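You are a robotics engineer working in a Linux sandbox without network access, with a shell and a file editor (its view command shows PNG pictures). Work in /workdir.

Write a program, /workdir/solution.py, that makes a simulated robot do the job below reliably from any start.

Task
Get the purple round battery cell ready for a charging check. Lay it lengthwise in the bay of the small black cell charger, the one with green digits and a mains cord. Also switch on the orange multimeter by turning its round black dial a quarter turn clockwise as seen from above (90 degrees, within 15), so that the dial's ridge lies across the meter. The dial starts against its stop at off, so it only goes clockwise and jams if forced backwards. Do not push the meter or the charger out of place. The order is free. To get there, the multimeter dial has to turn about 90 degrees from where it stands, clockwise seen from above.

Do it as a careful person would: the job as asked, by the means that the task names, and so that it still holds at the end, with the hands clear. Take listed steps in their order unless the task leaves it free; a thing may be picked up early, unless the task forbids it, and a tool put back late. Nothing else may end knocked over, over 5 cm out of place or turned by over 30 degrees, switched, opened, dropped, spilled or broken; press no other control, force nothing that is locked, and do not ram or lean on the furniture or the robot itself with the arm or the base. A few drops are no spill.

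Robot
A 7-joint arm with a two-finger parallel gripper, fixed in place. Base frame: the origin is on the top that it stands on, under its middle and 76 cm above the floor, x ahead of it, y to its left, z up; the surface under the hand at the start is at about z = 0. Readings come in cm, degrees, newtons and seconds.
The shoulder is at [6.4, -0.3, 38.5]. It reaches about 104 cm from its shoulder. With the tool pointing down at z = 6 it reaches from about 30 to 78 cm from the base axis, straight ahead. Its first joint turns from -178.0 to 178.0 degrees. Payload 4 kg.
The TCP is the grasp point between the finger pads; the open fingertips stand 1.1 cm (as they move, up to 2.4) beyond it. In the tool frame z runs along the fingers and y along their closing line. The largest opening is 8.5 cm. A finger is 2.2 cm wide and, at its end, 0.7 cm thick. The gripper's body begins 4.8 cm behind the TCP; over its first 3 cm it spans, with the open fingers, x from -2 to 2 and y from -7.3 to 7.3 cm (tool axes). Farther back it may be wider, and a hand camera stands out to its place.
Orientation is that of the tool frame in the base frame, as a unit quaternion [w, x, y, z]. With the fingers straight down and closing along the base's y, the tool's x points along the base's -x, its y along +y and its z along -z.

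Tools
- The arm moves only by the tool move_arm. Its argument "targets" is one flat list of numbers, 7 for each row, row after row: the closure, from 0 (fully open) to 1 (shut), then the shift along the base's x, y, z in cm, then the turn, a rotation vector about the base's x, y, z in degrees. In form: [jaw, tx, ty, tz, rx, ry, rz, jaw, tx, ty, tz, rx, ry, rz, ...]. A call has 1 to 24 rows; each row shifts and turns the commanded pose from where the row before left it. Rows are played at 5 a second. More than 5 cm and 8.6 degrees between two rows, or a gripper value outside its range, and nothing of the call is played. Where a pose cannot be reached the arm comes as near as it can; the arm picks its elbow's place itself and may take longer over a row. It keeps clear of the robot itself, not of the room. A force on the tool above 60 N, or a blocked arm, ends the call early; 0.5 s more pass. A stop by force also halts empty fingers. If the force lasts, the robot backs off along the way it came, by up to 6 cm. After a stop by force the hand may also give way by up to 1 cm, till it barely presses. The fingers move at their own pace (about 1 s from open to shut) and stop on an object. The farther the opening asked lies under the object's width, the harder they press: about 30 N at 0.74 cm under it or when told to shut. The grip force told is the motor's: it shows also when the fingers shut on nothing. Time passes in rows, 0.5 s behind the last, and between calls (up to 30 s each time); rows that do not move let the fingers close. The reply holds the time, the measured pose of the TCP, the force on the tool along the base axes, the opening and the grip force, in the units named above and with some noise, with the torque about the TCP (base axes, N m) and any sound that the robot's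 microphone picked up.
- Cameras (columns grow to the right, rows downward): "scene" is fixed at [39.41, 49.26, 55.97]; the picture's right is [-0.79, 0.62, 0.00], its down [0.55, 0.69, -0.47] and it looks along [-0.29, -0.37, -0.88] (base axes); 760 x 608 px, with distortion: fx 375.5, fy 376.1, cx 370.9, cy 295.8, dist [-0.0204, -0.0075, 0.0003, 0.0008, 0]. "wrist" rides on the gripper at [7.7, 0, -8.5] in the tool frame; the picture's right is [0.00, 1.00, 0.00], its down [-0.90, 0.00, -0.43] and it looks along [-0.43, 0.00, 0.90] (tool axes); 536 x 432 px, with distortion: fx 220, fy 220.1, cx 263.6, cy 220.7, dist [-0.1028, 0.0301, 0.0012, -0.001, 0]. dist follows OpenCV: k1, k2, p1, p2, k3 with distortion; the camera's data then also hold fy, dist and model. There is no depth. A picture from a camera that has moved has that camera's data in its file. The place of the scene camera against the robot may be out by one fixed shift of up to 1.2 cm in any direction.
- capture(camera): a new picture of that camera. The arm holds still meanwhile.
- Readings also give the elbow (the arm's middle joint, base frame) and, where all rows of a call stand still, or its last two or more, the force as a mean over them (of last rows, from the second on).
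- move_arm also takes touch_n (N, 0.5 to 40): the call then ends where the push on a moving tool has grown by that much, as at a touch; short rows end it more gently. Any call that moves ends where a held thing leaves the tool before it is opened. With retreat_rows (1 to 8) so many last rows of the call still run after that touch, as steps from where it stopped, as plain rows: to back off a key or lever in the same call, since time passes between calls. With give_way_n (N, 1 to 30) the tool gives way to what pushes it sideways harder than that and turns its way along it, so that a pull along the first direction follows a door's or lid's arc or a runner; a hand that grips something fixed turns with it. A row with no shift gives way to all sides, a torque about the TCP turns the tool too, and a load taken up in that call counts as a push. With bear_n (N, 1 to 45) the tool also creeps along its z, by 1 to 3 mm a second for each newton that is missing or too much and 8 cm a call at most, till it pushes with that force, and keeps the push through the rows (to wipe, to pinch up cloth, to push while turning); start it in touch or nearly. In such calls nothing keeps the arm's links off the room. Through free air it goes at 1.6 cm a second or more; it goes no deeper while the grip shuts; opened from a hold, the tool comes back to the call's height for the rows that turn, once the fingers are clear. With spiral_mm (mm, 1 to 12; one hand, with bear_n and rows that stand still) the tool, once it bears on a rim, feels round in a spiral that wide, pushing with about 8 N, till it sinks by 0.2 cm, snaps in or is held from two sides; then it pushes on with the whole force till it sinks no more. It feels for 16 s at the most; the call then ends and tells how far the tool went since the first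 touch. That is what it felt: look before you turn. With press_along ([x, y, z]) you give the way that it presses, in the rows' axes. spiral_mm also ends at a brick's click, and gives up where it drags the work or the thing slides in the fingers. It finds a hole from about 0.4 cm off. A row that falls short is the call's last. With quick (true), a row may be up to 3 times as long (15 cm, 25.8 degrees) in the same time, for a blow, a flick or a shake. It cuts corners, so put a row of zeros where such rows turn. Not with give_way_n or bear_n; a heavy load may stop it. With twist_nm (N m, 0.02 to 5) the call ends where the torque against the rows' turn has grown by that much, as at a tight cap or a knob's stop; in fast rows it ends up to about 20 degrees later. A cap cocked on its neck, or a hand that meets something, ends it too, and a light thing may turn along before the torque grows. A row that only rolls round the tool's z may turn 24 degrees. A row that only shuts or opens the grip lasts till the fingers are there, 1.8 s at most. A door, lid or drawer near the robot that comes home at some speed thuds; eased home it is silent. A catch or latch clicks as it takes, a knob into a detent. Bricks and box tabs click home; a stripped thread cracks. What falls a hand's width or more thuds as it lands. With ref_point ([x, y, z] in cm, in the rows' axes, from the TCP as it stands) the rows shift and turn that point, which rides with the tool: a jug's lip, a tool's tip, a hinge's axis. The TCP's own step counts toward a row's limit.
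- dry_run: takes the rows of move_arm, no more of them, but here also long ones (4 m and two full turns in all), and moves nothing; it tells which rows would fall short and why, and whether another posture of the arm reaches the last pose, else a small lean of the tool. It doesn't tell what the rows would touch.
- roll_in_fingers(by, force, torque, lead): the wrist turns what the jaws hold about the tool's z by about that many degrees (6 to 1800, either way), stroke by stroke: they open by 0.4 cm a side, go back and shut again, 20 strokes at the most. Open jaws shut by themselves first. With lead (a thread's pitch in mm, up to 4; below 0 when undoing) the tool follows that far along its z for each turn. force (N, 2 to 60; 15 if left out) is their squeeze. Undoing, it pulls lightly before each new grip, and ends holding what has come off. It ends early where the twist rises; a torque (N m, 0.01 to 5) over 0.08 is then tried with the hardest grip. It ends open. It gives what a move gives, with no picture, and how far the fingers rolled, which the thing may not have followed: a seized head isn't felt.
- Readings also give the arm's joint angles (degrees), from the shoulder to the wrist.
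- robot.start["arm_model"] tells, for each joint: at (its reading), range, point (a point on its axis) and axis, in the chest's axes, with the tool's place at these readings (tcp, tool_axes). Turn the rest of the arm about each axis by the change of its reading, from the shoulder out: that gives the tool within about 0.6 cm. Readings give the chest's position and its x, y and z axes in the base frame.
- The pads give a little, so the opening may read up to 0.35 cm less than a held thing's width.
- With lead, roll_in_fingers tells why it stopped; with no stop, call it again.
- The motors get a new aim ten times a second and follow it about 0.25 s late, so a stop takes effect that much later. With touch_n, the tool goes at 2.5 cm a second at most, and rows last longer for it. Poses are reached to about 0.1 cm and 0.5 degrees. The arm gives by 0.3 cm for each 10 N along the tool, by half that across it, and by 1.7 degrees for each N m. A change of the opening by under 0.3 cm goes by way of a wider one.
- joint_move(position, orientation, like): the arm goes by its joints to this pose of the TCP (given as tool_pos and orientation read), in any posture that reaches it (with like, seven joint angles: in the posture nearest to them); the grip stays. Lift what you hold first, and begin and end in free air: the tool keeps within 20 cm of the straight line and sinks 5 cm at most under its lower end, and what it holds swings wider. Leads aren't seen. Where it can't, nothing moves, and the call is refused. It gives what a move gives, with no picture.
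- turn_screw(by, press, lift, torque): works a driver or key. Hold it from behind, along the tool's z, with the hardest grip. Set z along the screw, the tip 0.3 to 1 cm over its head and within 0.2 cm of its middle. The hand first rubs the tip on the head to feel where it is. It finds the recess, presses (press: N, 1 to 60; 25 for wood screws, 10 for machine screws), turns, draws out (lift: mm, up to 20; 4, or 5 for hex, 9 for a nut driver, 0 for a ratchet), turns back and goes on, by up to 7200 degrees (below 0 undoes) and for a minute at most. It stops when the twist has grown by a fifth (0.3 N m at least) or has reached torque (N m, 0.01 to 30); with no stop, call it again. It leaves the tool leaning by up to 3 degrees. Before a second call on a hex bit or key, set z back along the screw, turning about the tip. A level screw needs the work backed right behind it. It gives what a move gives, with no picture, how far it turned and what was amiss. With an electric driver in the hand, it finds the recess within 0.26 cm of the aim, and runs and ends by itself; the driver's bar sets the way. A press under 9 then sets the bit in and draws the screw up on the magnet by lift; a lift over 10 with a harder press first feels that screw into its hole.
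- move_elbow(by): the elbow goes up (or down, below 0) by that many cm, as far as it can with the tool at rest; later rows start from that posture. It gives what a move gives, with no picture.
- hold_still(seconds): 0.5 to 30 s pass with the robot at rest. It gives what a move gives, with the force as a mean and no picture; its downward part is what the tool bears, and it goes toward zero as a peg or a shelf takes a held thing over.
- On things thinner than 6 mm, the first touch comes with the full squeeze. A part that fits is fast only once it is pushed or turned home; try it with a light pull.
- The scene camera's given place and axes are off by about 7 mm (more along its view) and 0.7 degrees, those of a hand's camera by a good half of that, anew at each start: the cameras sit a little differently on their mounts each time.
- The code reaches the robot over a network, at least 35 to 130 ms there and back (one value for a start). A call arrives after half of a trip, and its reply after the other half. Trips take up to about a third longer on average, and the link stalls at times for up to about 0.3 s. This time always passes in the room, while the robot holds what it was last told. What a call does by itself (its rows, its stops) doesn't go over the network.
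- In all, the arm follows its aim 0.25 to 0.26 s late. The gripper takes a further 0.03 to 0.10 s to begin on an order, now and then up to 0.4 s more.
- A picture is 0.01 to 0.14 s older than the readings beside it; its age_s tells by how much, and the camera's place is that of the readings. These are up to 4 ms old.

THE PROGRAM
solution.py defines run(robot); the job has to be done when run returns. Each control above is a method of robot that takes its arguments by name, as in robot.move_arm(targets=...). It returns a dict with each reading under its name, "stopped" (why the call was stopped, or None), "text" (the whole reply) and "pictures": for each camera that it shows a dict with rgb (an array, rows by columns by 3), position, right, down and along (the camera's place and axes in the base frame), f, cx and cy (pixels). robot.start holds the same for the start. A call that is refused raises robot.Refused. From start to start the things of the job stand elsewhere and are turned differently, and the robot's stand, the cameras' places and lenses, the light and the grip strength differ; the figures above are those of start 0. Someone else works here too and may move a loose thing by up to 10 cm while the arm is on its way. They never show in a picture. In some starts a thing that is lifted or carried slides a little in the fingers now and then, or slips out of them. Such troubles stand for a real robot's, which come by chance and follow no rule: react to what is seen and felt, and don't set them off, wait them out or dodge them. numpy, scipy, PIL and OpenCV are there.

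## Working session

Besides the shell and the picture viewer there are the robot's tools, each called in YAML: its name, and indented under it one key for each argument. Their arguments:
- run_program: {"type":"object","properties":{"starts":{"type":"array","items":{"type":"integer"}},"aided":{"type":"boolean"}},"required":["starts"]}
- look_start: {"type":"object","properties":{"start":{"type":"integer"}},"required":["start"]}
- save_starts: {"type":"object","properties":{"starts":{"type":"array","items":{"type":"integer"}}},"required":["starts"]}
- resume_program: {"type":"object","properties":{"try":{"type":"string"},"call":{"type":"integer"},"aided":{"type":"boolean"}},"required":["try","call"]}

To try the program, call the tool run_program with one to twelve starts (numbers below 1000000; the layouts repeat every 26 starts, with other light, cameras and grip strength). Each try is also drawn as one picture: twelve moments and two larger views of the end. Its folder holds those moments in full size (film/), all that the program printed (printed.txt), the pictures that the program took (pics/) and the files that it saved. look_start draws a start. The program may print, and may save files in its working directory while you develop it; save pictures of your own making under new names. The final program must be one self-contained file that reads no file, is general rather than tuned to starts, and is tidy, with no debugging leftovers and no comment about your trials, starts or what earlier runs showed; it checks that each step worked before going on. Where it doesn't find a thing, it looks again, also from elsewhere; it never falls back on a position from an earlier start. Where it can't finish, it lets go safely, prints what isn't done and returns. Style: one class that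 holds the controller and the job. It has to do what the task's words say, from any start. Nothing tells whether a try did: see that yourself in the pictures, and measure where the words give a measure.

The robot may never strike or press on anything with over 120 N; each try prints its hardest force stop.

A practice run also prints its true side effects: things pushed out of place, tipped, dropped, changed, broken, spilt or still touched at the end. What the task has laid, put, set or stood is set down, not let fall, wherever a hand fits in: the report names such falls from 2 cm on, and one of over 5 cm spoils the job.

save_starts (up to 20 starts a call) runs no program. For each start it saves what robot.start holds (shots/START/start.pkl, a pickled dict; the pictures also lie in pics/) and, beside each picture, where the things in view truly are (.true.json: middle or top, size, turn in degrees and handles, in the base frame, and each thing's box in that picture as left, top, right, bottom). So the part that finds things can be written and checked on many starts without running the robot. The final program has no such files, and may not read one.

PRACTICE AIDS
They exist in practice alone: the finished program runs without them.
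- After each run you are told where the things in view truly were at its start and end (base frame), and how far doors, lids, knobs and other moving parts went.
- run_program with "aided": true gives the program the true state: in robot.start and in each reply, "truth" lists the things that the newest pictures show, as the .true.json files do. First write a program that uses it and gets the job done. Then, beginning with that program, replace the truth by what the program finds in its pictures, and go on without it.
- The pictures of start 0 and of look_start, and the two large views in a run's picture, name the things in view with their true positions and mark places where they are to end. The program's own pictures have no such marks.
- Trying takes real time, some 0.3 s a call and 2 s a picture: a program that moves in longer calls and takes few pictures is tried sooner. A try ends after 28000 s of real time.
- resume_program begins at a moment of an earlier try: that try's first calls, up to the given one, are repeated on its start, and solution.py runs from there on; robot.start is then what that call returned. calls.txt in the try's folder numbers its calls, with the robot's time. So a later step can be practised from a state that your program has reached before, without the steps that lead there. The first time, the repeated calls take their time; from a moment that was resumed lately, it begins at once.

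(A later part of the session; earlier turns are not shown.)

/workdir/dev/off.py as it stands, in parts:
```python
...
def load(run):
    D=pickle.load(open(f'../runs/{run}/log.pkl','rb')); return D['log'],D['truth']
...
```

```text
truly, at the start (base frame, cm): round cell middle [43.7, 17.4, 0.9], turned 92.0 degrees; cell charger bay top [29.5, 53.1, 1.0], turned 90.0 degrees; multimeter dial middle [52.9, 11.0, 2.9], turned to -0.0 degrees (shut 0.0, open 180.0); test lead plug middle [56.7, 12.7, 2.6], turned 90.0 degrees; test lead plug middle [56.7, 11.0, 2.6], turned 90.0 degrees; multimeter middle [52.0, 11.0, 1.3], turned 90.0 degrees; test probe middle [49.0, -3.0, 0.5], turned -180.0 degrees; test probe middle [49.0, -10.0, 0.5], turned 180.0 degrees; test lead middle [63.4, -1.3, -4.6]; toothbrush middle [38.0, -4.0, 0.8], turned 98.0 degrees; flux brush middle [33.5, -2.0, 0.5], turned 94.0 degrees; soldering iron cord middle [33.4, 30.5, 0.5]; soldering iron middle [25.0, 16.4, 2.5], turned -90.0 degrees; soldering iron stand middle [25.0, 15.0, 1.9], turned -90.0 degrees; top third small parts cabinet drawer middle [53.3, 55.7, 21.5], slid to 0.0 (shut 0.0, open 12.5); top right small parts cabinet drawer middle [60.2, 55.7, 21.5], slid to 0.0 (shut 0.0, open 12.5)
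truly, at the end (base frame, cm): round cell middle [29.4, 53.3, 1.9], turned -90.0 degrees; cell charger bay top [29.4, 53.2, 1.0], turned 90.0 degrees; multimeter dial middle [52.9, 10.7, 2.9], turned to 90.2 degrees (shut 0.0, open 180.0); test lead plug middle [56.8, 12.4, 2.6], turned 90.0 degrees; test lead plug middle [56.8, 10.7, 2.6], turned 90.0 degrees; multimeter middle [52.0, 10.7, 1.3], turned 90.0 degrees; soldering iron middle [25.0, 16.4, 2.5], turned -90.0 degrees; test probe middle [49.0, -3.0, 0.5], turned 180.0 degrees; alcohol spray trigger middle [19.0, -8.1, 18.0], turned to -0.0 degrees (shut 0.0, open 20.0); soldering iron cord middle [33.4, 30.5, 0.5]; flux brush middle [33.5, -2.0, 0.5], turned 94.0 degrees; soldering iron stand middle [25.0, 15.0, 1.9], turned -90.0 degrees; toothbrush middle [38.0, -4.0, 0.8], turned 98.0 degrees; soldering station switch middle [28.0, 33.6, 1.5], turned to -22.0 degrees (shut -22.0, open 22.0); alcohol spray middle [19.0, -5.0, 11.2], turned 90.0 degrees; test probe middle [49.0, -10.0, 0.5], turned 180.0 degrees
truly, parts that move: multimeter dial turns from 0 (shut) to 180 (open) degrees: -0 at the start, -0 to 90.3 on the way, 90.2 at the end; top third small parts cabinet drawer slides from 0 (shut) to 125 (open) mm: 0 at the start, 0 to 0 on the way, 0 at the end; top right small parts cabinet drawer slides from 0 (shut) to 125 (open) mm: 0 at the start, 0 to 0 on the way, 0 at the end; alcohol spray trigger turns from 0 (shut) to 20 (open) degrees: -0 at the start, -0 to -0 on the way, -0 at the end; soldering station switch turns from -22 (shut) to 22 (open) degrees: -22 at the start, -22 to -22 on the way, -22 at the end; top left small parts cabinet drawer slides from 0 (shut) to 125 (open) mm: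 0 at the start, 0 to 0 on the way, 0 at the end; second left small parts cabinet drawer slides from 0 (shut) to 125 (open) mm: 0 at the start, 0 to 0 on the way, 0 at the end; top second small parts cabinet drawer slides from 0 (shut) to 125 (open) mm: 0 at the start, 0 to 0 on the way, 0 at the end
Done: the meter is on and the cell lies in the charger.

start 108: the program ran to its end; ended at 131 s after 71 calls; force stops 0; side effects: none; picture: runs/018_start108/film.png
truly, at the start (base frame, cm): round cell middle [49.7, 13.2, 0.9], turned -156.0 degrees; cell charger bay top [29.5, 48.1, 1.0], turned 90.0 degrees; multimeter dial middle [52.9, 6.0, 2.9], turned to -0.0 degrees (shut 0.0, open 180.0); test lead plug middle [56.8, 7.7, 2.6], turned 90.0 degrees; test lead plug middle [56.8, 6.0, 2.6], turned 90.0 degrees; multimeter middle [52.0, 6.0, 1.3], turned 90.0 degrees; test probe middle [49.0, -8.0, 0.5], turned 180.0 degrees; test probe middle [49.0, -15.0, 0.5], turned 180.0 degrees; toothbrush middle [38.0, -9.0, 0.8], turned 98.0 degrees; flux brush middle [33.5, -7.0, 0.5], turned 94.0 degrees; test lead middle [63.4, -6.3, -4.6]; soldering iron cord middle [33.5, 25.5, 0.5]; soldering iron middle [25.0, 11.4, 2.5], turned -90.0 degrees; soldering iron stand middle [25.0, 10.0, 1.9], turned -90.0 degrees; alcohol spray trigger middle [19.0, -13.1, 18.0], turned to -0.0 degrees (shut 0.0, open 20.0); soldering station switch middle [28.0, 28.6, 1.5], turned to -22.0 degrees (shut -22.0, open 22.0)
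truly, at the end (base frame, cm): round cell middle [29.2, 48.3, 1.9], turned -92.0 degrees; cell charger bay top [29.3, 48.2, 1.0], turned 88.0 degrees; multimeter dial middle [52.9, 6.0, 2.9], turned to 90.2 degrees (shut 0.0, open 180.0); test lead plug middle [56.8, 7.7, 2.6], turned 90.0 degrees; test lead plug middle [56.8, 6.0, 2.6], turned 90.0 degrees; multimeter middle [52.0, 6.0, 1.3], turned 90.0 degrees; soldering iron cord middle [33.5, 25.5, 0.5]; soldering iron middle [25.0, 11.4, 2.5], turned -90.0 degrees; top second small parts cabinet drawer middle [46.3, 50.7, 21.5], slid to 0.0 (shut 0.0, open 12.5); top left small parts cabinet drawer middle [39.4, 50.7, 21.5], slid to 0.0 (shut 0.0, open 12.5); top third small parts cabinet drawer middle [53.3, 50.7, 21.5], slid to 0.0 (shut 0.0, open 12.5); soldering station switch middle [28.0, 28.6, 1.5], turned to -22.0 degrees (shut -22.0, open 22.0); soldering iron stand middle [25.0, 10.0, 1.9], turned -90.0 degrees; second second small parts cabinet drawer middle [46.3, 50.7, 15.2], slid to 0.0 (shut 0.0, open 12.5); soldering heat dial middle [27.7, 33.5, 2.4], turned to -100.0 degrees (shut -100.0, open 100.0); second left small parts cabinet drawer middle [39.4, 50.7, 15.2], slid to 0.0 (shut 0.0, open 12.5)
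truly, parts that move: multimeter dial turns from 0 (shut) to 180 (open) degrees: -0 at the start, -0 to 90.2 on the way, 90.2 at the end; alcohol spray trigger turns from 0 (shut) to 20 (open) degrees: -0 at the start, -0 to -0 on the way, -0 at the end; soldering station switch turns from -22 (shut) to 22 (open) degrees: -22 at the start, -22 to -22 on the way, -22 at the end; top second small parts cabinet drawer slides from 0 (shut) to 125 (open) mm: 0 at the start, 0 to 0 on the way, 0 at the end; top left small parts cabinet drawer slides from 0 (shut) to 125 (open) mm: 0 at the start, 0 to 0 on the way, 0 at the end; top third small parts cabinet drawer slides from 0 (shut) to 125 (open) mm: 0 at the start, 0 to 0 on the way, 0 at the end; soldering heat dial turns from -100 (shut) to 100 (open) degrees: -100 at the start, -100 to -100 on the way, -100 at the end; top right small parts cabinet drawer slides from 0 (shut) to 125 (open) mm: 0 at the start, 0 to 0 on the way, 0 at the end
Done: the meter is on and the cell lies in the charger.

start 109: the program ran to its end; ended at 126 s after 72 calls; force stops 0; side effects: none; picture: runs/018_start109/film.png
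truly, at the start (base frame, cm): round cell middle [42.6, 18.0, 0.9], turned -4.0 degrees; cell charger bay top [29.5, 53.1, 1.0], turned 90.0 degrees; multimeter dial middle [52.9, 11.0, 2.9], turned to -0.0 degrees (shut 0.0, open 180.0); soldering iron cord middle [33.4, 30.5, 0.5]; soldering iron middle [25.0, 16.4, 2.5], turned -90.0 degrees; test lead plug middle [56.7, 12.7, 2.6], turned 90.0 degrees; soldering station switch middle [28.0, 33.6, 1.5], turned to -22.0 degrees (shut -22.0, open 22.0); multimeter middle [52.0, 11.0, 1.3], turned 90.0 degrees; test lead plug middle [56.7, 11.0, 2.6], turned 90.0 degrees; top left small parts cabinet drawer middle [39.4, 55.7, 21.5], slid to 0.0 (shut 0.0, open 12.5); top second small parts cabinet drawer middle [46.3, 55.7, 21.5], slid to 0.0 (shut 0.0, open 12.5); soldering heat dial middle [27.7, 38.5, 2.4], turned to -100.0 degrees (shut -100.0, open 100.0); soldering iron stand middle [25.0, 15.0, 1.9], turned -90.0 degrees; soldering station middle [21.0, 37.0, 4.0], turned 90.0 degrees; second left small parts cabinet drawer middle [39.4, 55.7, 15.2], slid to 0.0 (shut 0.0, open 12.5); top third small parts cabinet drawer middle [53.3, 55.7, 21.5], slid to 0.0 (shut 0.0, open 12.5)
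truly, at the end (base frame, cm): round cell middle [29.3, 53.3, 1.9], turned -91.0 degrees; cell charger bay top [29.3, 53.2, 1.0], turned 89.0 degrees; multimeter dial middle [52.9, 10.9, 2.9], turned to 89.2 degrees (shut 0.0, open 180.0); test lead plug middle [56.8, 12.6, 2.6], turned 89.0 degrees; test lead plug middle [56.8, 10.9, 2.6], turned 89.0 degrees; multimeter middle [52.0, 10.9, 1.3], turned 89.0 degrees; soldering iron middle [25.0, 16.4, 2.5], turned -90.0 degrees; alcohol spray trigger middle [19.0, -8.1, 18.0], turned to -0.0 degrees (shut 0.0, open 20.0); test probe middle [49.0, -3.0, 0.5], turned 180.0 degrees; soldering iron cord middle [33.4, 30.5, 0.5]; flux brush middle [33.5, -2.0, 0.5], turned 94.0 degrees; soldering iron stand middle [25.0, 15.0, 1.9], turned -90.0 degrees; toothbrush middle [38.0, -4.0, 0.8], turned 98.0 degrees; alcohol spray middle [19.0, -5.0, 11.2], turned 90.0 degrees; test probe middle [49.0, -10.0, 0.5], turned 180.0 degrees; top second small parts cabinet drawer middle [46.3, 55.7, 21.5], slid to 0.0 (shut 0.0, open 12.5)
truly, parts that move: multimeter dial turns from 0 (shut) to 180 (open) degrees: -0 at the start, -0.3 to 89.6 on the way, 89.2 at the end; soldering station switch turns from -22 (shut) to 22 (open) degrees: -22 at the start, -22 to -22 on the way, -22 at the end; top left small parts cabinet drawer slides from 0 (shut) to 125 (open) mm: 0 at the start, 0 to 0 on the way, 0 at the end; top second small parts cabinet drawer slides from 0 (shut) to 125 (open) mm: 0 at the start, 0 to 0 on the way, 0 at the end; soldering heat dial turns from -100 (shut) to 100 (open) degrees: -100 at the start, -100 to -100 on the way, -100 at the end; second left small parts cabinet drawer slides from 0 (shut)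 to 125 (open) mm: 0 at the start, 0 to 0 on the way, 0 at the end; top third small parts cabinet drawer slides from 0 (shut) to 125 (open) mm: 0 at the start, 0 to 0 on the way, 0 at the end; second second small parts cabinet drawer slides from 0 (shut) to 125 (open) mm: 0 at the start, 0 to 0 on the way, 0 at the end
Done: the meter is on and the cell lies in the charger.

start 110: the program ran to its end; ended at 144 s after 76 calls; force stops 0; side effects: none; picture: runs/018_start110/film.png
truly, at the start (base frame, cm): round cell middle [60.4, 18.1, 0.9], turned 178.0 degrees; cell charger bay top [29.5, 53.1, 1.0], turned 90.0 degrees; multimeter dial middle [52.9, 11.0, 2.9], turned to -0.0 degrees (shut 0.0, open 180.0); test lead plug middle [56.7, 11.0, 2.6], turned 90.0 degrees; test lead plug middle [56.7, 12.7, 2.6], turned 90.0 degrees; multimeter middle [52.0, 11.0, 1.3], turned 90.0 degrees; test probe middle [49.0, -3.0, 0.5], turned -180.0 degrees; test probe middle [49.0, -10.0, 0.5], turned 180.0 degrees; toothbrush middle [38.0, -4.0, 0.8], turned 98.0 degrees; alcohol spray trigger middle [19.0, -8.1, 18.0], turned to -0.0 degrees (shut 0.0, open 20.0); flux brush middle [33.5, -2.0, 0.5], turned 94.0 degrees; test lead middle [63.4, -1.3, -4.6]
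truly, at the end (base frame, cm): round cell middle [29.4, 53.3, 1.9], turned -90.0 degrees; cell charger bay top [29.4, 53.2, 1.0], turned 90.0 degrees; multimeter dial middle [53.1, 11.3, 2.9], turned to 88.8 degrees (shut 0.0, open 180.0); test lead plug middle [56.9, 12.9, 2.6], turned 89.0 degrees; test lead plug middle [56.9, 11.2, 2.6], turned 89.0 degrees; multimeter middle [52.2, 11.3, 1.3], turned 89.0 degrees; soldering iron middle [25.0, 16.4, 2.5], turned -90.0 degrees; alcohol spray trigger middle [19.0, -8.1, 18.0], turned to -0.0 degrees (shut 0.0, open 20.0); test probe middle [49.0, -3.0, 0.5], turned 180.0 degrees; soldering iron cord middle [33.4, 30.5, 0.5]; flux brush middle [33.5, -2.0, 0.5], turned 94.0 degrees; soldering iron stand middle [25.0, 15.0, 1.9], turned -90.0 degrees; toothbrush middle [38.0, -4.0, 0.8], turned 98.0 degrees; alcohol spray middle [19.0, -5.0, 11.2], turned 90.0 degrees; test probe middle [49.0, -10.0, 0.5], turned 180.0 degrees; top second small parts cabinet drawer middle [46.3, 55.7, 21.5], slid to 0.0 (shut 0.0, open 12.5)
truly, parts that move: multimeter dial turns from 0 (shut) to 180 (open) degrees: -0 at the start, -0 to 89 on the way, 88.8 at the end; alcohol spray trigger turns from 0 (shut) to 20 (open) degrees: -0 at the start, -0 to -0 on the way, -0 at the end; top second small parts cabinet drawer slides from 0 (shut) to 125 (open) mm: 0 at the start, 0 to 0 on the way, 0 at the end; top left small parts cabinet drawer slides from 0 (shut) to 125 (open) mm: 0 at the start, 0 to 0 on the way, 0 at the end; second left small parts cabinet drawer slides from 0 (shut) to 125 (open) mm: 0 at the start, 0 to 0 on the way, 0 at the end; soldering heat dial turns from -100 (shut) to 100 (open) degrees: -100 at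 the start, -100 to -100 on the way, -100 at the end; second second small parts cabinet drawer slides from 0 (shut) to 125 (open) mm: 0 at the start, 0 to 0 on the way, 0 at the end; third left small parts cabinet drawer slides from 0 (shut) to 125 (open) mm: 0 at the start, 0 to 0 on the way, 0 at the end
Done: the meter is on and the cell lies in the charger.

start 111: the program ran to its end; ended at 130 s after 74 calls; force stops 0; side effects: none; picture: runs/018_start111/film.png
truly, at the start (base frame, cm): round cell middle [60.3, 25.8, 0.9], turned -19.0 degrees; cell charger bay top [29.5, 58.1, 1.0], turned 90.0 degrees; multimeter dial middle [52.9, 16.0, 2.9], turned to -0.0 degrees (shut 0.0, open 180.0); top left small parts cabinet drawer middle [39.4, 60.7, 21.5], slid to 0.0 (shut 0.0, open 12.5); soldering station middle [21.0, 42.0, 4.0], turned 90.0 degrees; second left small parts cabinet drawer middle [39.4, 60.7, 15.2], slid to 0.0 (shut 0.0, open 12.5); soldering heat dial middle [27.7, 43.5, 2.4], turned to -100.0 degrees (shut -100.0, open 100.0); soldering station switch middle [28.0, 38.6, 1.5], turned to -22.0 degrees (shut -22.0, open 22.0); top second small parts cabinet drawer middle [46.3, 60.7, 21.5], slid to 0.0 (shut 0.0, open 12.5); cell charger sprung contact middle [29.5, 54.8, 2.0], slid to -0.0 (shut 0.0, open 0.4); third left small parts cabinet drawer middle [39.4, 60.7, 8.9], slid to 0.0 (shut 0.0, open 12.5); soldering iron cord middle [33.4, 35.5, 0.5]; second second small parts cabinet drawer middle [46.3, 60.7, 15.2], slid to 0.0 (shut 0.0, open 12.5); cell charger middle [29.5, 56.5, 1.3], turned 0.0 degrees; soldering iron middle [25.0, 21.4, 2.5], turned -90.0 degrees; soldering station cord middle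 [17.3, 58.7, 0.7]
truly, at the end (base frame, cm): round cell middle [29.5, 58.3, 1.9], turned -90.0 degrees; cell charger bay top [29.4, 58.2, 1.0], turned 90.0 degrees; multimeter dial middle [52.9, 16.0, 2.9], turned to 90.3 degrees (shut 0.0, open 180.0); test lead plug middle [56.7, 16.0, 2.6], turned 90.0 degrees; test lead plug middle [56.7, 17.7, 2.6], turned 90.0 degrees; multimeter middle [52.0, 16.0, 1.3], turned 90.0 degrees; alcohol spray trigger middle [19.0, -3.1, 18.0], turned to -0.0 degrees (shut 0.0, open 20.0); test probe middle [49.0, 2.0, 0.5], turned 180.0 degrees; flux brush middle [33.5, 3.0, 0.5], turned 94.0 degrees; toothbrush middle [38.0, 1.0, 0.8], turned 98.0 degrees; soldering iron middle [25.0, 21.4, 2.5], turned -90.0 degrees; alcohol spray middle [19.0, 0.0, 11.2], turned 90.0 degrees; test probe middle [49.0, -5.0, 0.5], turned 180.0 degrees; soldering iron stand middle [25.0, 20.0, 1.9], turned -90.0 degrees; soldering iron cord middle [33.4, 35.5, 0.5]; soldering station switch middle [28.0, 38.6, 1.5], turned to -22.0 degrees (shut -22.0, open 22.0)
truly, parts that move: multimeter dial turns from 0 (shut) to 180 (open) degrees: -0 at the start, -0.6 to 90.3 on the way, 90.3 at the end; top left small parts cabinet drawer slides from 0 (shut) to 125 (open) mm: 0 at the start, 0 to 0 on the way, 0 at the end; second left small parts cabinet drawer slides from 0 (shut) to 125 (open) mm: 0 at the start, 0 to 0 on the way, 0 at the end; soldering heat dial turns from -100 (shut) to 100 (open) degrees: -100 at the start, -100 to -100 on the way, -100 at the end; soldering station switch turns from -22 (shut) to 22 (open) degrees: -22 at the start, -22 to -22 on the way, -22 at the end; top second small parts cabinet drawer slides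 from 0 (shut) to 125 (open) mm: 0 at the start, 0 to 0 on the way, 0 at the end; cell charger sprung contact slides from 0 (shut) to 4 (open) mm: -0 at the start, -0 to 1.8 on the way, 1.8 at the end; third left small parts cabinet drawer slides from 0 (shut) to 125 (open) mm: 0 at the start, 0 to 0 on the way, 0 at the end
Done: the meter is on and the cell lies in the charger.

start 112: the program ran to its end; ended at 132 s after 74 calls; force stops 0; side effects: none; picture: runs/018_start112/film.png
truly, at the start (base frame, cm): round cell middle [63.4, 20.3, 0.9], turned -73.0 degrees; cell charger bay top [29.5, 48.1, 1.0], turned 90.0 degrees; multimeter dial middle [52.9, 6.0, 2.9], turned to -0.0 degrees (shut 0.0, open 180.0); top second small parts cabinet drawer middle [46.3, 50.7, 21.5], slid to 0.0 (shut 0.0, open 12.5); top third small parts cabinet drawer middle [53.3, 50.7, 21.5], slid to 0.0 (shut 0.0, open 12.5); top left small parts cabinet drawer middle [39.4, 50.7, 21.5], slid to 0.0 (shut 0.0, open 12.5); top right small parts cabinet drawer middle [60.2, 50.7, 21.5], slid to 0.0 (shut 0.0, open 12.5); second second small parts cabinet drawer middle [46.3, 50.7, 15.2], slid to 0.0 (shut 0.0, open 12.5); second third small parts cabinet drawer middle [53.3, 50.7, 15.2], slid to 0.0 (shut 0.0, open 12.5); second left small parts cabinet drawer middle [39.4, 50.7, 15.2], slid to 0.0 (shut 0.0, open 12.5); second right small parts cabinet drawer middle [60.2, 50.7, 15.2], slid to 0.0 (shut 0.0, open 12.5); third second small parts cabinet drawer middle [46.3, 50.7, 8.9], slid to 0.0 (shut 0.0, open 12.5); third third small parts cabinet drawer middle [53.3, 50.7, 8.9], slid to 0.0 (shut 0.0, open 12.5); third left small parts cabinet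 drawer middle [39.4, 50.7, 8.9], slid to 0.0 (shut 0.0, open 12.5); test lead plug middle [56.7, 7.7, 2.6], turned 90.0 degrees; soldering iron cord middle [33.4, 25.5, 0.5]
truly, at the end (base frame, cm): round cell middle [29.4, 48.3, 1.9], turned -90.0 degrees; cell charger bay top [29.5, 48.2, 1.0], turned 90.0 degrees; multimeter dial middle [52.9, 5.8, 2.9], turned to 89.6 degrees (shut 0.0, open 180.0); test lead plug middle [56.7, 7.5, 2.6], turned 90.0 degrees; test lead plug middle [56.7, 5.8, 2.6], turned 90.0 degrees; multimeter middle [52.0, 5.8, 1.3], turned 90.0 degrees; soldering iron cord middle [33.4, 25.5, 0.5]; soldering iron middle [25.0, 11.4, 2.5], turned -90.0 degrees; top second small parts cabinet drawer middle [46.3, 50.7, 21.5], slid to 0.0 (shut 0.0, open 12.5); top left small parts cabinet drawer middle [39.4, 50.7, 21.5], slid to 0.0 (shut 0.0, open 12.5); soldering station switch middle [28.0, 28.6, 1.5], turned to -22.0 degrees (shut -22.0, open 22.0); soldering iron stand middle [25.0, 10.0, 1.9], turned -90.0 degrees; second second small parts cabinet drawer middle [46.3, 50.7, 15.2], slid to 0.0 (shut 0.0, open 12.5); soldering heat dial middle [27.7, 33.5, 2.4], turned to -100.0 degrees (shut -100.0, open 100.0); second left small parts cabinet drawer middle [39.4, 50.7, 15.2], slid to 0.0 (shut 0.0, open 12.5); test probe middle [49.0, -8.0, 0.5], turned 180.0 degrees
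truly, parts that move: multimeter dial turns from 0 (shut) to 180 (open) degrees: -0 at the start, -0.4 to 89.7 on the way, 89.6 at the end; top second small parts cabinet drawer slides from 0 (shut) to 125 (open) mm: 0 at the start, 0 to 0 on the way, 0 at the end; top third small parts cabinet drawer slides from 0 (shut) to 125 (open) mm: 0 at the start, 0 to 0 on the way, 0 at the end; top left small parts cabinet drawer slides from 0 (shut) to 125 (open) mm: 0 at the start, 0 to 0 on the way, 0 at the end; top right small parts cabinet drawer slides from 0 (shut) to 125 (open) mm: 0 at the start, 0 to 0 on the way, 0 at the end; second second small parts cabinet drawer slides from 0 (shut) to 125 (open) mm: 0 at the start, 0 to 0 on the way, 0 at the end; second third small parts cabinet drawer slides from 0 (shut) to 125 (open) mm: 0 at the start, 0 to 0 on the way, 0 at the end; second left small parts cabinet drawer slides from 0 (shut) to 125 (open) mm: 0 at the start, 0 to 0 on the way, 0 at the end
Done: the meter is on and the cell lies in the charger.

start 113: the program ran to its end; ended at 177 s after 101 calls; force stops 0; side effects: none; picture: runs/018_start113/film.png
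truly, at the start (base frame, cm): round cell middle [53.2, 19.8, 0.9], turned -164.0 degrees; cell charger bay top [29.5, 53.1, 1.0], turned 90.0 degrees; multimeter dial middle [52.9, 11.0, 2.9], turned to -0.0 degrees (shut 0.0, open 180.0); top left small parts cabinet drawer middle [39.4, 55.7, 21.5], slid to 0.0 (shut 0.0, open 12.5); top second small parts cabinet drawer middle [46.3, 55.7, 21.5], slid to 0.0 (shut 0.0, open 12.5); second left small parts cabinet drawer middle [39.4, 55.7, 15.2], slid to 0.0 (shut 0.0, open 12.5); top third small parts cabinet drawer middle [53.3, 55.7, 21.5], slid to 0.0 (shut 0.0, open 12.5); second second small parts cabinet drawer middle [46.3, 55.7, 15.2], slid to 0.0 (shut 0.0, open 12.5); second third small parts cabinet drawer middle [53.3, 55.7, 15.2], slid to 0.0 (shut 0.0, open 12.5); top right small parts cabinet drawer middle [60.2, 55.7, 21.5], slid to 0.0 (shut 0.0, open 12.5); third left small parts cabinet drawer middle [39.4, 55.7, 8.9], slid to 0.0 (shut 0.0, open 12.5); soldering heat dial middle [27.7, 38.5, 2.4], turned to -100.0 degrees (shut -100.0, open 100.0); soldering station middle [21.0, 37.0, 4.0], turned 90.0 degrees; soldering station switch middle [28.0, 33.6, 1.5], turned to -22.0 degrees (shut -22.0, open 22.0); soldering iron cord middle [33.4, 30.5, 0.5]; third second small parts cabinet drawer middle [46.3, 55.7, 8.9], slid to 0.0 (shut 0.0, open 12.5)
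truly, at the end (base frame, cm): round cell middle [29.4, 53.2, 1.9], turned -90.0 degrees; cell charger bay top [29.4, 53.1, 1.0], turned 90.0 degrees; multimeter dial middle [52.9, 11.0, 2.9], turned to 89.6 degrees (shut 0.0, open 180.0); test lead plug middle [56.7, 12.7, 2.6], turned 90.0 degrees; test lead plug middle [56.7, 11.0, 2.6], turned 90.0 degrees; multimeter middle [52.0, 11.0, 1.3], turned 90.0 degrees; soldering iron middle [25.0, 16.4, 2.5], turned -90.0 degrees; test probe middle [49.0, -3.0, 0.5], turned 180.0 degrees; soldering iron cord middle [33.4, 30.5, 0.5]; flux brush middle [33.5, -2.0, 0.5], turned 94.0 degrees; soldering iron stand middle [25.0, 15.0, 1.9], turned -90.0 degrees; toothbrush middle [38.0, -4.0, 0.8], turned 98.0 degrees; soldering station switch middle [28.0, 33.6, 1.5], turned to -22.0 degrees (shut -22.0, open 22.0); alcohol spray middle [19.0, -5.0, 11.2], turned 90.0 degrees; test probe middle [49.0, -10.0, 0.5], turned 180.0 degrees; top second small parts cabinet drawer middle [46.3, 55.7, 21.5], slid to 0.0 (shut 0.0, open 12.5)
truly, parts that move: multimeter dial turns from 0 (shut) to 180 (open) degrees: -0 at the start, -0 to 89.7 on the way, 89.6 at the end; top left small parts cabinet drawer slides from 0 (shut) to 125 (open) mm: 0 at the start, 0 to 0 on the way, 0 at the end; top second small parts cabinet drawer slides from 0 (shut) to 125 (open) mm: 0 at the start, 0 to 0 on the way, 0 at the end; second left small parts cabinet drawer slides from 0 (shut) to 125 (open) mm: 0 at the start, 0 to 0 on the way, 0 at the end; top third small parts cabinet drawer slides from 0 (shut) to 125 (open) mm: 0 at the start, 0 to 0 on the way, 0 at the end; second second small parts cabinet drawer slides from 0 (shut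) to 125 (open) mm: 0 at the start, 0 to 0 on the way, 0 at the end; second third small parts cabinet drawer slides from 0 (shut) to 125 (open) mm: 0 at the start, 0 to 0 on the way, 0 at the end; top right small parts cabinet drawer slides from 0 (shut) to 125 (open) mm: 0 at the start, 0 to 0 on the way, 0 at the end
Done: the meter is on and the cell lies in the charger.

start 114: the program ran to its end; ended at 137 s after 75 calls; force stops 0; side effects: none; picture: runs/018_start114/film.png
truly, at the start (base frame, cm): round cell middle [40.7, 7.4, 0.9], turned -121.0 degrees; cell charger bay top [29.5, 48.1, 1.0], turned 90.0 degrees; multimeter dial middle [52.9, 6.0, 2.9], turned to -0.0 degrees (shut 0.0, open 180.0); test probe middle [49.0, -15.0, 0.5], turned 180.0 degrees; test probe middle [49.0, -8.0, 0.5], turned -180.0 degrees; tissue scrap middle [45.7, -28.1, 0.2], its own corners [[46.7, -31.4, 0.1], [47.1, -26.7, 0.5], [44.0, -25.7, 0.1], [43.7, -29.3, 0.2]], 100% lying open; toothbrush middle [38.0, -9.0, 0.8], turned 98.0 degrees; bright round cell middle [40.9, -33.6, 2.5], turned 70.0 degrees; flat screwdriver middle [46.6, -34.4, 0.7], turned 115.0 degrees; enamel wire middle [42.0, -34.2, 2.2]; alcohol spray trigger middle [19.0, -13.1, 18.0], turned to -0.0 degrees (shut 0.0, open 20.0); card reader case lid middle [40.8, -32.5, 1.5], turned 117.0 degrees; paper tissue middle [52.9, -34.5, 0.2], its own corners [[60.1, -39.7, 0.0], [55.7, -27.8, 0.0], [48.3, -26.1, 0.3], [51.0, -41.1, 0.9]], 100% lying open; card reader middle [40.8, -32.5, 0.5], turned 117.0 degrees; card reader case middle [40.8, -32.5, 0.7], turned 117.0 degrees; folded bubble wrap middle [35.7, -28.6, 0.8], turned 73.0 degrees
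truly, at the end (base frame, cm): round cell middle [29.4, 48.3, 1.9], turned -90.0 degrees; cell charger bay top [29.4, 48.2, 1.0], turned 90.0 degrees; multimeter dial middle [52.9, 6.1, 2.9], turned to 91.3 degrees (shut 0.0, open 180.0); test lead plug middle [56.7, 7.8, 2.6], turned 91.0 degrees; test lead plug middle [56.7, 6.1, 2.6], turned 91.0 degrees; multimeter middle [52.0, 6.1, 1.3], turned 91.0 degrees; soldering iron cord middle [33.4, 25.5, 0.5]; soldering iron middle [25.0, 11.4, 2.5], turned -90.0 degrees; top second small parts cabinet drawer middle [46.3, 50.7, 21.5], slid to 0.0 (shut 0.0, open 12.5); top left small parts cabinet drawer middle [39.4, 50.7, 21.5], slid to 0.0 (shut 0.0, open 12.5); top third small parts cabinet drawer middle [53.3, 50.7, 21.5], slid to 0.0 (shut 0.0, open 12.5); soldering iron stand middle [25.0, 10.0, 1.9], turned -90.0 degrees; second second small parts cabinet drawer middle [46.3, 50.7, 15.2], slid to 0.0 (shut 0.0, open 12.5); soldering heat dial middle [27.7, 33.5, 2.4], turned to -100.0 degrees (shut -100.0, open 100.0); second left small parts cabinet drawer middle [39.4, 50.7, 15.2], slid to 0.0 (shut 0.0, open 12.5); top right small parts cabinet drawer middle [60.2, 50.7, 21.5], slid to 0.0 (shut 0.0, open 12.5)
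truly, parts that move: multimeter dial turns from 0 (shut) to 180 (open) degrees: -0 at the start, -0.7 to 91.3 on the way, 91.3 at the end; alcohol spray trigger turns from 0 (shut) to 20 (open) degrees: -0 at the start, -0 to -0 on the way, -0 at the end; top second small parts cabinet drawer slides from 0 (shut) to 125 (open) mm: 0 at the start, 0 to 0 on the way, 0 at the end; top left small parts cabinet drawer slides from 0 (shut) to 125 (open) mm: 0 at the start, 0 to 0 on the way, 0 at the end; top third small parts cabinet drawer slides from 0 (shut) to 125 (open) mm: 0 at the start, 0 to 0 on the way, 0 at the end; second second small parts cabinet drawer slides from 0 (shut) to 125 (open) mm: 0 at the start, 0 to 0 on the way, 0 at the end; soldering heat dial turns from -100 (shut) to 100 (open) degrees: -100 at the start, -100 to -100 on the way, -100 at the end; second left small parts cabinet drawer slides from 0 (shut) to 125 (open) mm: 0 at the start, 0 to 0 on the way, 0 at the end
Done: the meter is on and the cell lies in the charger.

start 115: the program ran to its end; ended at 129 s after 70 calls; force stops 0; side effects: none; picture: runs/018_start115/film.png
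truly, at the start (base frame, cm): round cell middle [43.9, 19.5, 0.9], turned -54.0 degrees; cell charger bay top [29.5, 53.1, 1.0], turned 90.0 degrees; multimeter dial middle [52.9, 11.0, 2.9], turned to -0.0 degrees (shut 0.0, open 180.0); soldering station middle [21.0, 37.0, 4.0], turned 90.0 degrees; top left small parts cabinet drawer middle [39.4, 55.7, 21.5], slid to 0.0 (shut 0.0, open 12.5); second left small parts cabinet drawer middle [39.4, 55.7, 15.2], slid to 0.0 (shut 0.0, open 12.5); cell charger sprung contact middle [29.5, 49.8, 2.0], slid to -0.0 (shut 0.0, open 0.4); top second small parts cabinet drawer middle [46.3, 55.7, 21.5], slid to 0.0 (shut 0.0, open 12.5); third left small parts cabinet drawer middle [39.4, 55.7, 8.9], slid to 0.0 (shut 0.0, open 12.5); cell charger middle [29.5, 51.5, 1.3], turned 0.0 degrees; soldering iron cord middle [33.4, 30.5, 0.5]; soldering station cord middle [17.3, 53.7, 0.7]; second second small parts cabinet drawer middle [46.3, 55.7, 15.2], slid to 0.0 (shut 0.0, open 12.5); soldering station plug middle [18.0, 63.8, 7.0], turned 0.0 degrees; cell charger plug middle [29.5, 63.8, 7.0], turned 0.0 degrees; soldering iron middle [25.0, 16.4, 2.5], turned -90.0 degrees
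truly, at the end (base frame, cm): round cell middle [29.5, 53.3, 1.9], turned -91.0 degrees; cell charger bay top [29.3, 53.2, 1.0], turned 89.0 degrees; multimeter dial middle [52.9, 11.4, 2.9], turned to 90.8 degrees (shut 0.0, open 180.0); test lead plug middle [56.7, 13.1, 2.6], turned 91.0 degrees; test lead plug middle [56.7, 11.4, 2.6], turned 91.0 degrees; multimeter middle [52.0, 11.3, 1.3], turned 91.0 degrees; soldering iron middle [25.0, 16.4, 2.5], turned -90.0 degrees; alcohol spray trigger middle [19.0, -8.1, 18.0], turned to -0.0 degrees (shut 0.0, open 20.0); test probe middle [49.0, -3.0, 0.5], turned 180.0 degrees; soldering iron cord middle [33.4, 30.5, 0.5]; flux brush middle [33.5, -2.0, 0.5], turned 94.0 degrees; soldering iron stand middle [25.0, 15.0, 1.9], turned -90.0 degrees; toothbrush middle [38.0, -4.0, 0.8], turned 98.0 degrees; alcohol spray middle [19.0, -5.0, 11.2], turned 90.0 degrees; test probe middle [49.0, -10.0, 0.5], turned 180.0 degrees; top second small parts cabinet drawer middle [46.3, 55.7, 21.5], slid to 0.0 (shut 0.0, open 12.5)
truly, parts that move: multimeter dial turns from 0 (shut) to 180 (open) degrees: -0 at the start, -0 to 90.9 on the way, 90.8 at the end; top left small parts cabinet drawer slides from 0 (shut) to 125 (open) mm: 0 at the start, 0 to 0 on the way, 0 at the end; second left small parts cabinet drawer slides from 0 (shut) to 125 (open) mm: 0 at the start, 0 to 0 on the way, 0 at the end; cell charger sprung contact slides from 0 (shut) to 4 (open) mm: -0 at the start, -0 to 1.8 on the way, 1.8 at the end; top second small parts cabinet drawer slides from 0 (shut) to 125 (open) mm: 0 at the start, 0 to 0 on the way, 0 at the end; third left small parts cabinet drawer slides from 0 (shut) to 125 (open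) mm: 0 at the start, 0 to 0 on the way, 0 at the end; second second small parts cabinet drawer slides from 0 (shut) to 125 (open) mm: 0 at the start, 0 to 0 on the way, 0 at the end; alcohol spray trigger turns from 0 (shut) to 20 (open) degrees: -0 at the start, -0 to -0 on the way, -0 at the end
Done: the meter is on and the cell lies in the charger.
```

```bash
cd /workdir/runs; ls 018_start113 018_start113/film; head -5 018_start113/calls.txt | cut -c1-200; grep -il "left the tool\|thud" 018_*/calls.txt; for r in 018_start106 018_start113; do echo == $r; sed -n '30,200p' $r/calls.txt | cut -c1-110 | head -60; done
```

```text
018_start113:
calls.txt
film
film.png
pics
printed.txt
solution.py

018_start113/film:
00_0s.png
01_21s.png
02_34s.png
03_46s.png
04_59s.png
05_71s.png
06_95s.png
07_107s.png
08_122s.png
09_142s.png
10_159s.png
11_177s.png
1 2.6 s move_arm
2 4.3 s move_arm
3 13.0 s joint_move
4 13.1 s capture
5 21.1 s move_arm
== 018_start106
30 67.7 s move_arm
31 69.0 s move_arm
32 69.8 s move_arm
33 69.8 s capture
34 72.4 s move_arm
35 73.1 s move_arm
36 76.5 s move_arm
37 76.6 s capture
38 77.8 s move_arm
39 79.2 s move_arm
40 80.1 s move_arm
41 82.2 s move_arm
42 83.8 s move_arm
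43 83.8 s capture
44 86.2 s move_arm
45 86.9 s move_arm
46 88.1 s move_arm
47 88.1 s capture
48 90.8 s move_arm
49 91.5 s move_arm
50 92.3 s move_arm
51 95.6 s move_arm
52 95.7 s capture
53 96.7 s move_arm
54 98.1 s move_arm
55 99.0 s move_arm
56 101.4 s move_arm
57 101.4 s capture
58 104.0 s move_arm
59 105.2 s move_arm
60 106.7 s move_arm
61 106.7 s capture
62 108.4 s move_arm
63 108.4 s capture
64 113.5 s move_arm
65 114.7 s move_arm
66 115.9 s move_arm
67 117.0 s move_arm
68 117.0 s capture
69 118.9 s move_arm
70 119.7 s move_arm
71 120.4 s move_arm
72 124.6 s move_arm
73 125.6 s move_arm
74 126.3 s move_arm
75 127.9 s move_arm
76 127.9 s capture
77 129.4 s move_arm
78 130.9 s move_arm
79 134.2 s move_arm
80 134.9 s move_arm
81 136.5 s move_arm
82 136.5 s capture
83 138.9 s move_arm
84 140.1 s move_arm
85 141.7 s joint_move
== 018_start113
30 69.1 s move_arm
31 70.5 s move_arm
32 71.3 s move_arm
33 71.4 s capture
34 73.3 s move_arm
35 73.7 s capture
36 75.3 s move_arm
37 75.4 s capture
38 81.6 s move_arm
39 81.8 s capture
40 84.5 s move_arm
41 88.1 s move_arm
42 88.2 s capture
43 89.3 s move_arm
44 90.8 s move_arm
45 91.8 s move_arm
46 94.8 s move_arm
47 96.4 s move_arm
48 96.5 s capture
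49 98.7 s move_arm
50 99.5 s move_arm
51 100.6 s move_arm
52 100.7 s capture
53 103.2 s move_arm
54 106.9 s move_arm
55 107.0 s capture
56 108.2 s move_arm
57 109.6 s move_arm
58 110.6 s move_arm
59 112.0 s move_arm
60 112.1 s capture
61 114.3 s move_arm
62 115.1 s move_arm
63 115.9 s move_arm
64 116.0 s capture
65 118.6 s move_arm
66 122.0 s move_arm
67 122.1 s capture
68 123.3 s move_arm
69 125.1 s move_arm
70 126.1 s move_arm
71 132.2 s move_arm
72 133.7 s move_arm
73 133.8 s capture
74 136.1 s move_arm
75 137.4 s move_arm
76 138.9 s move_arm
77 139.0 s capture
78 141.6 s move_arm
79 143.3 s move_arm
80 143.4 s capture
81 148.1 s move_arm
82 149.3 s move_arm
83 150.5 s move_arm
84 151.7 s move_arm
85 151.8 s capture
86 153.8 s move_arm
87 154.6 s move_arm
88 159.1 s move_arm
89 160.1 s move_arm
```

View /workdir/runs/018_start113/film.png

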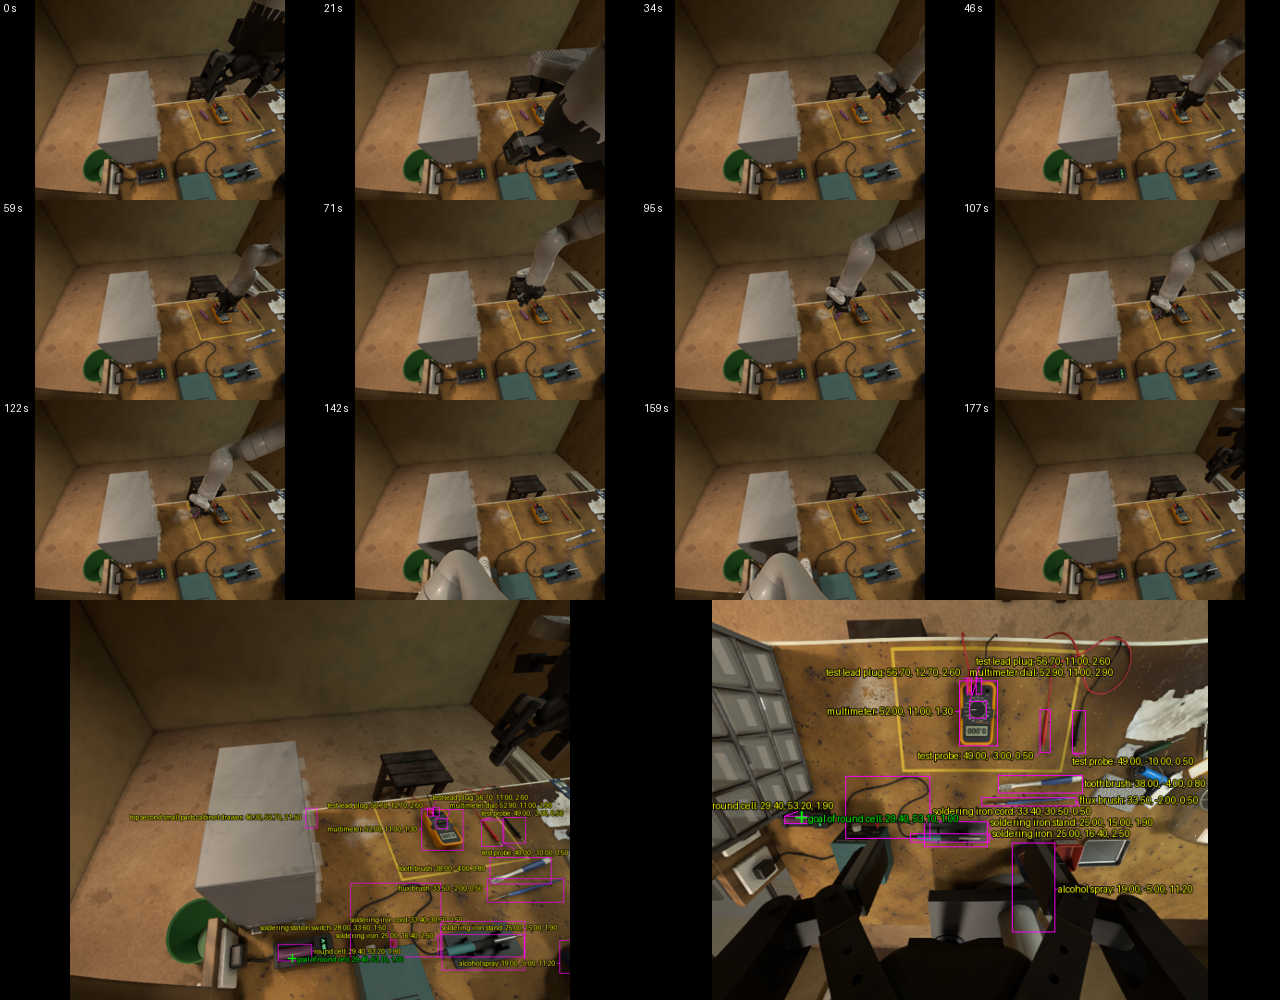

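```bash
cd /workdir/dev; cat > strip.py <<'E'
import sys,glob,json,cv2,numpy as np
rows=[]
for spec in sys.argv[1:]:
    run,a,b=spec.split(':'); fs=sorted(glob.glob(f'/workdir/runs/{run}/pics/*wrist.png'))[int(a):int(b)]
    for f in fs:
        im=cv2.imread(f); im=cv2.resize(im,(256,206)); j=json.load(open(f[:-4]+'.json'))
        cv2.putText(im,run[9:]+' '+f.split('/')[-1][:3]+' z%.0f'%j['position'][2],(3,14),0,0.45,(0,255,255),1); rows.append(im)
while len(rows)%6: rows.append(0*rows[0])
cv2.imwrite('s1.png',np.vstack([np.hstack(rows[i:i+6]) for i in range(0,len(rows),6)]))
E
ls ../runs/018_start113/pics | head -8; python strip.py 018_start106:8:16 018_start113:8:22
```

```text
000_scene.json
000_scene.png
000_wrist.json
000_wrist.png
005_wrist.json
005_wrist.png
008_wrist.json
008_wrist.png
```

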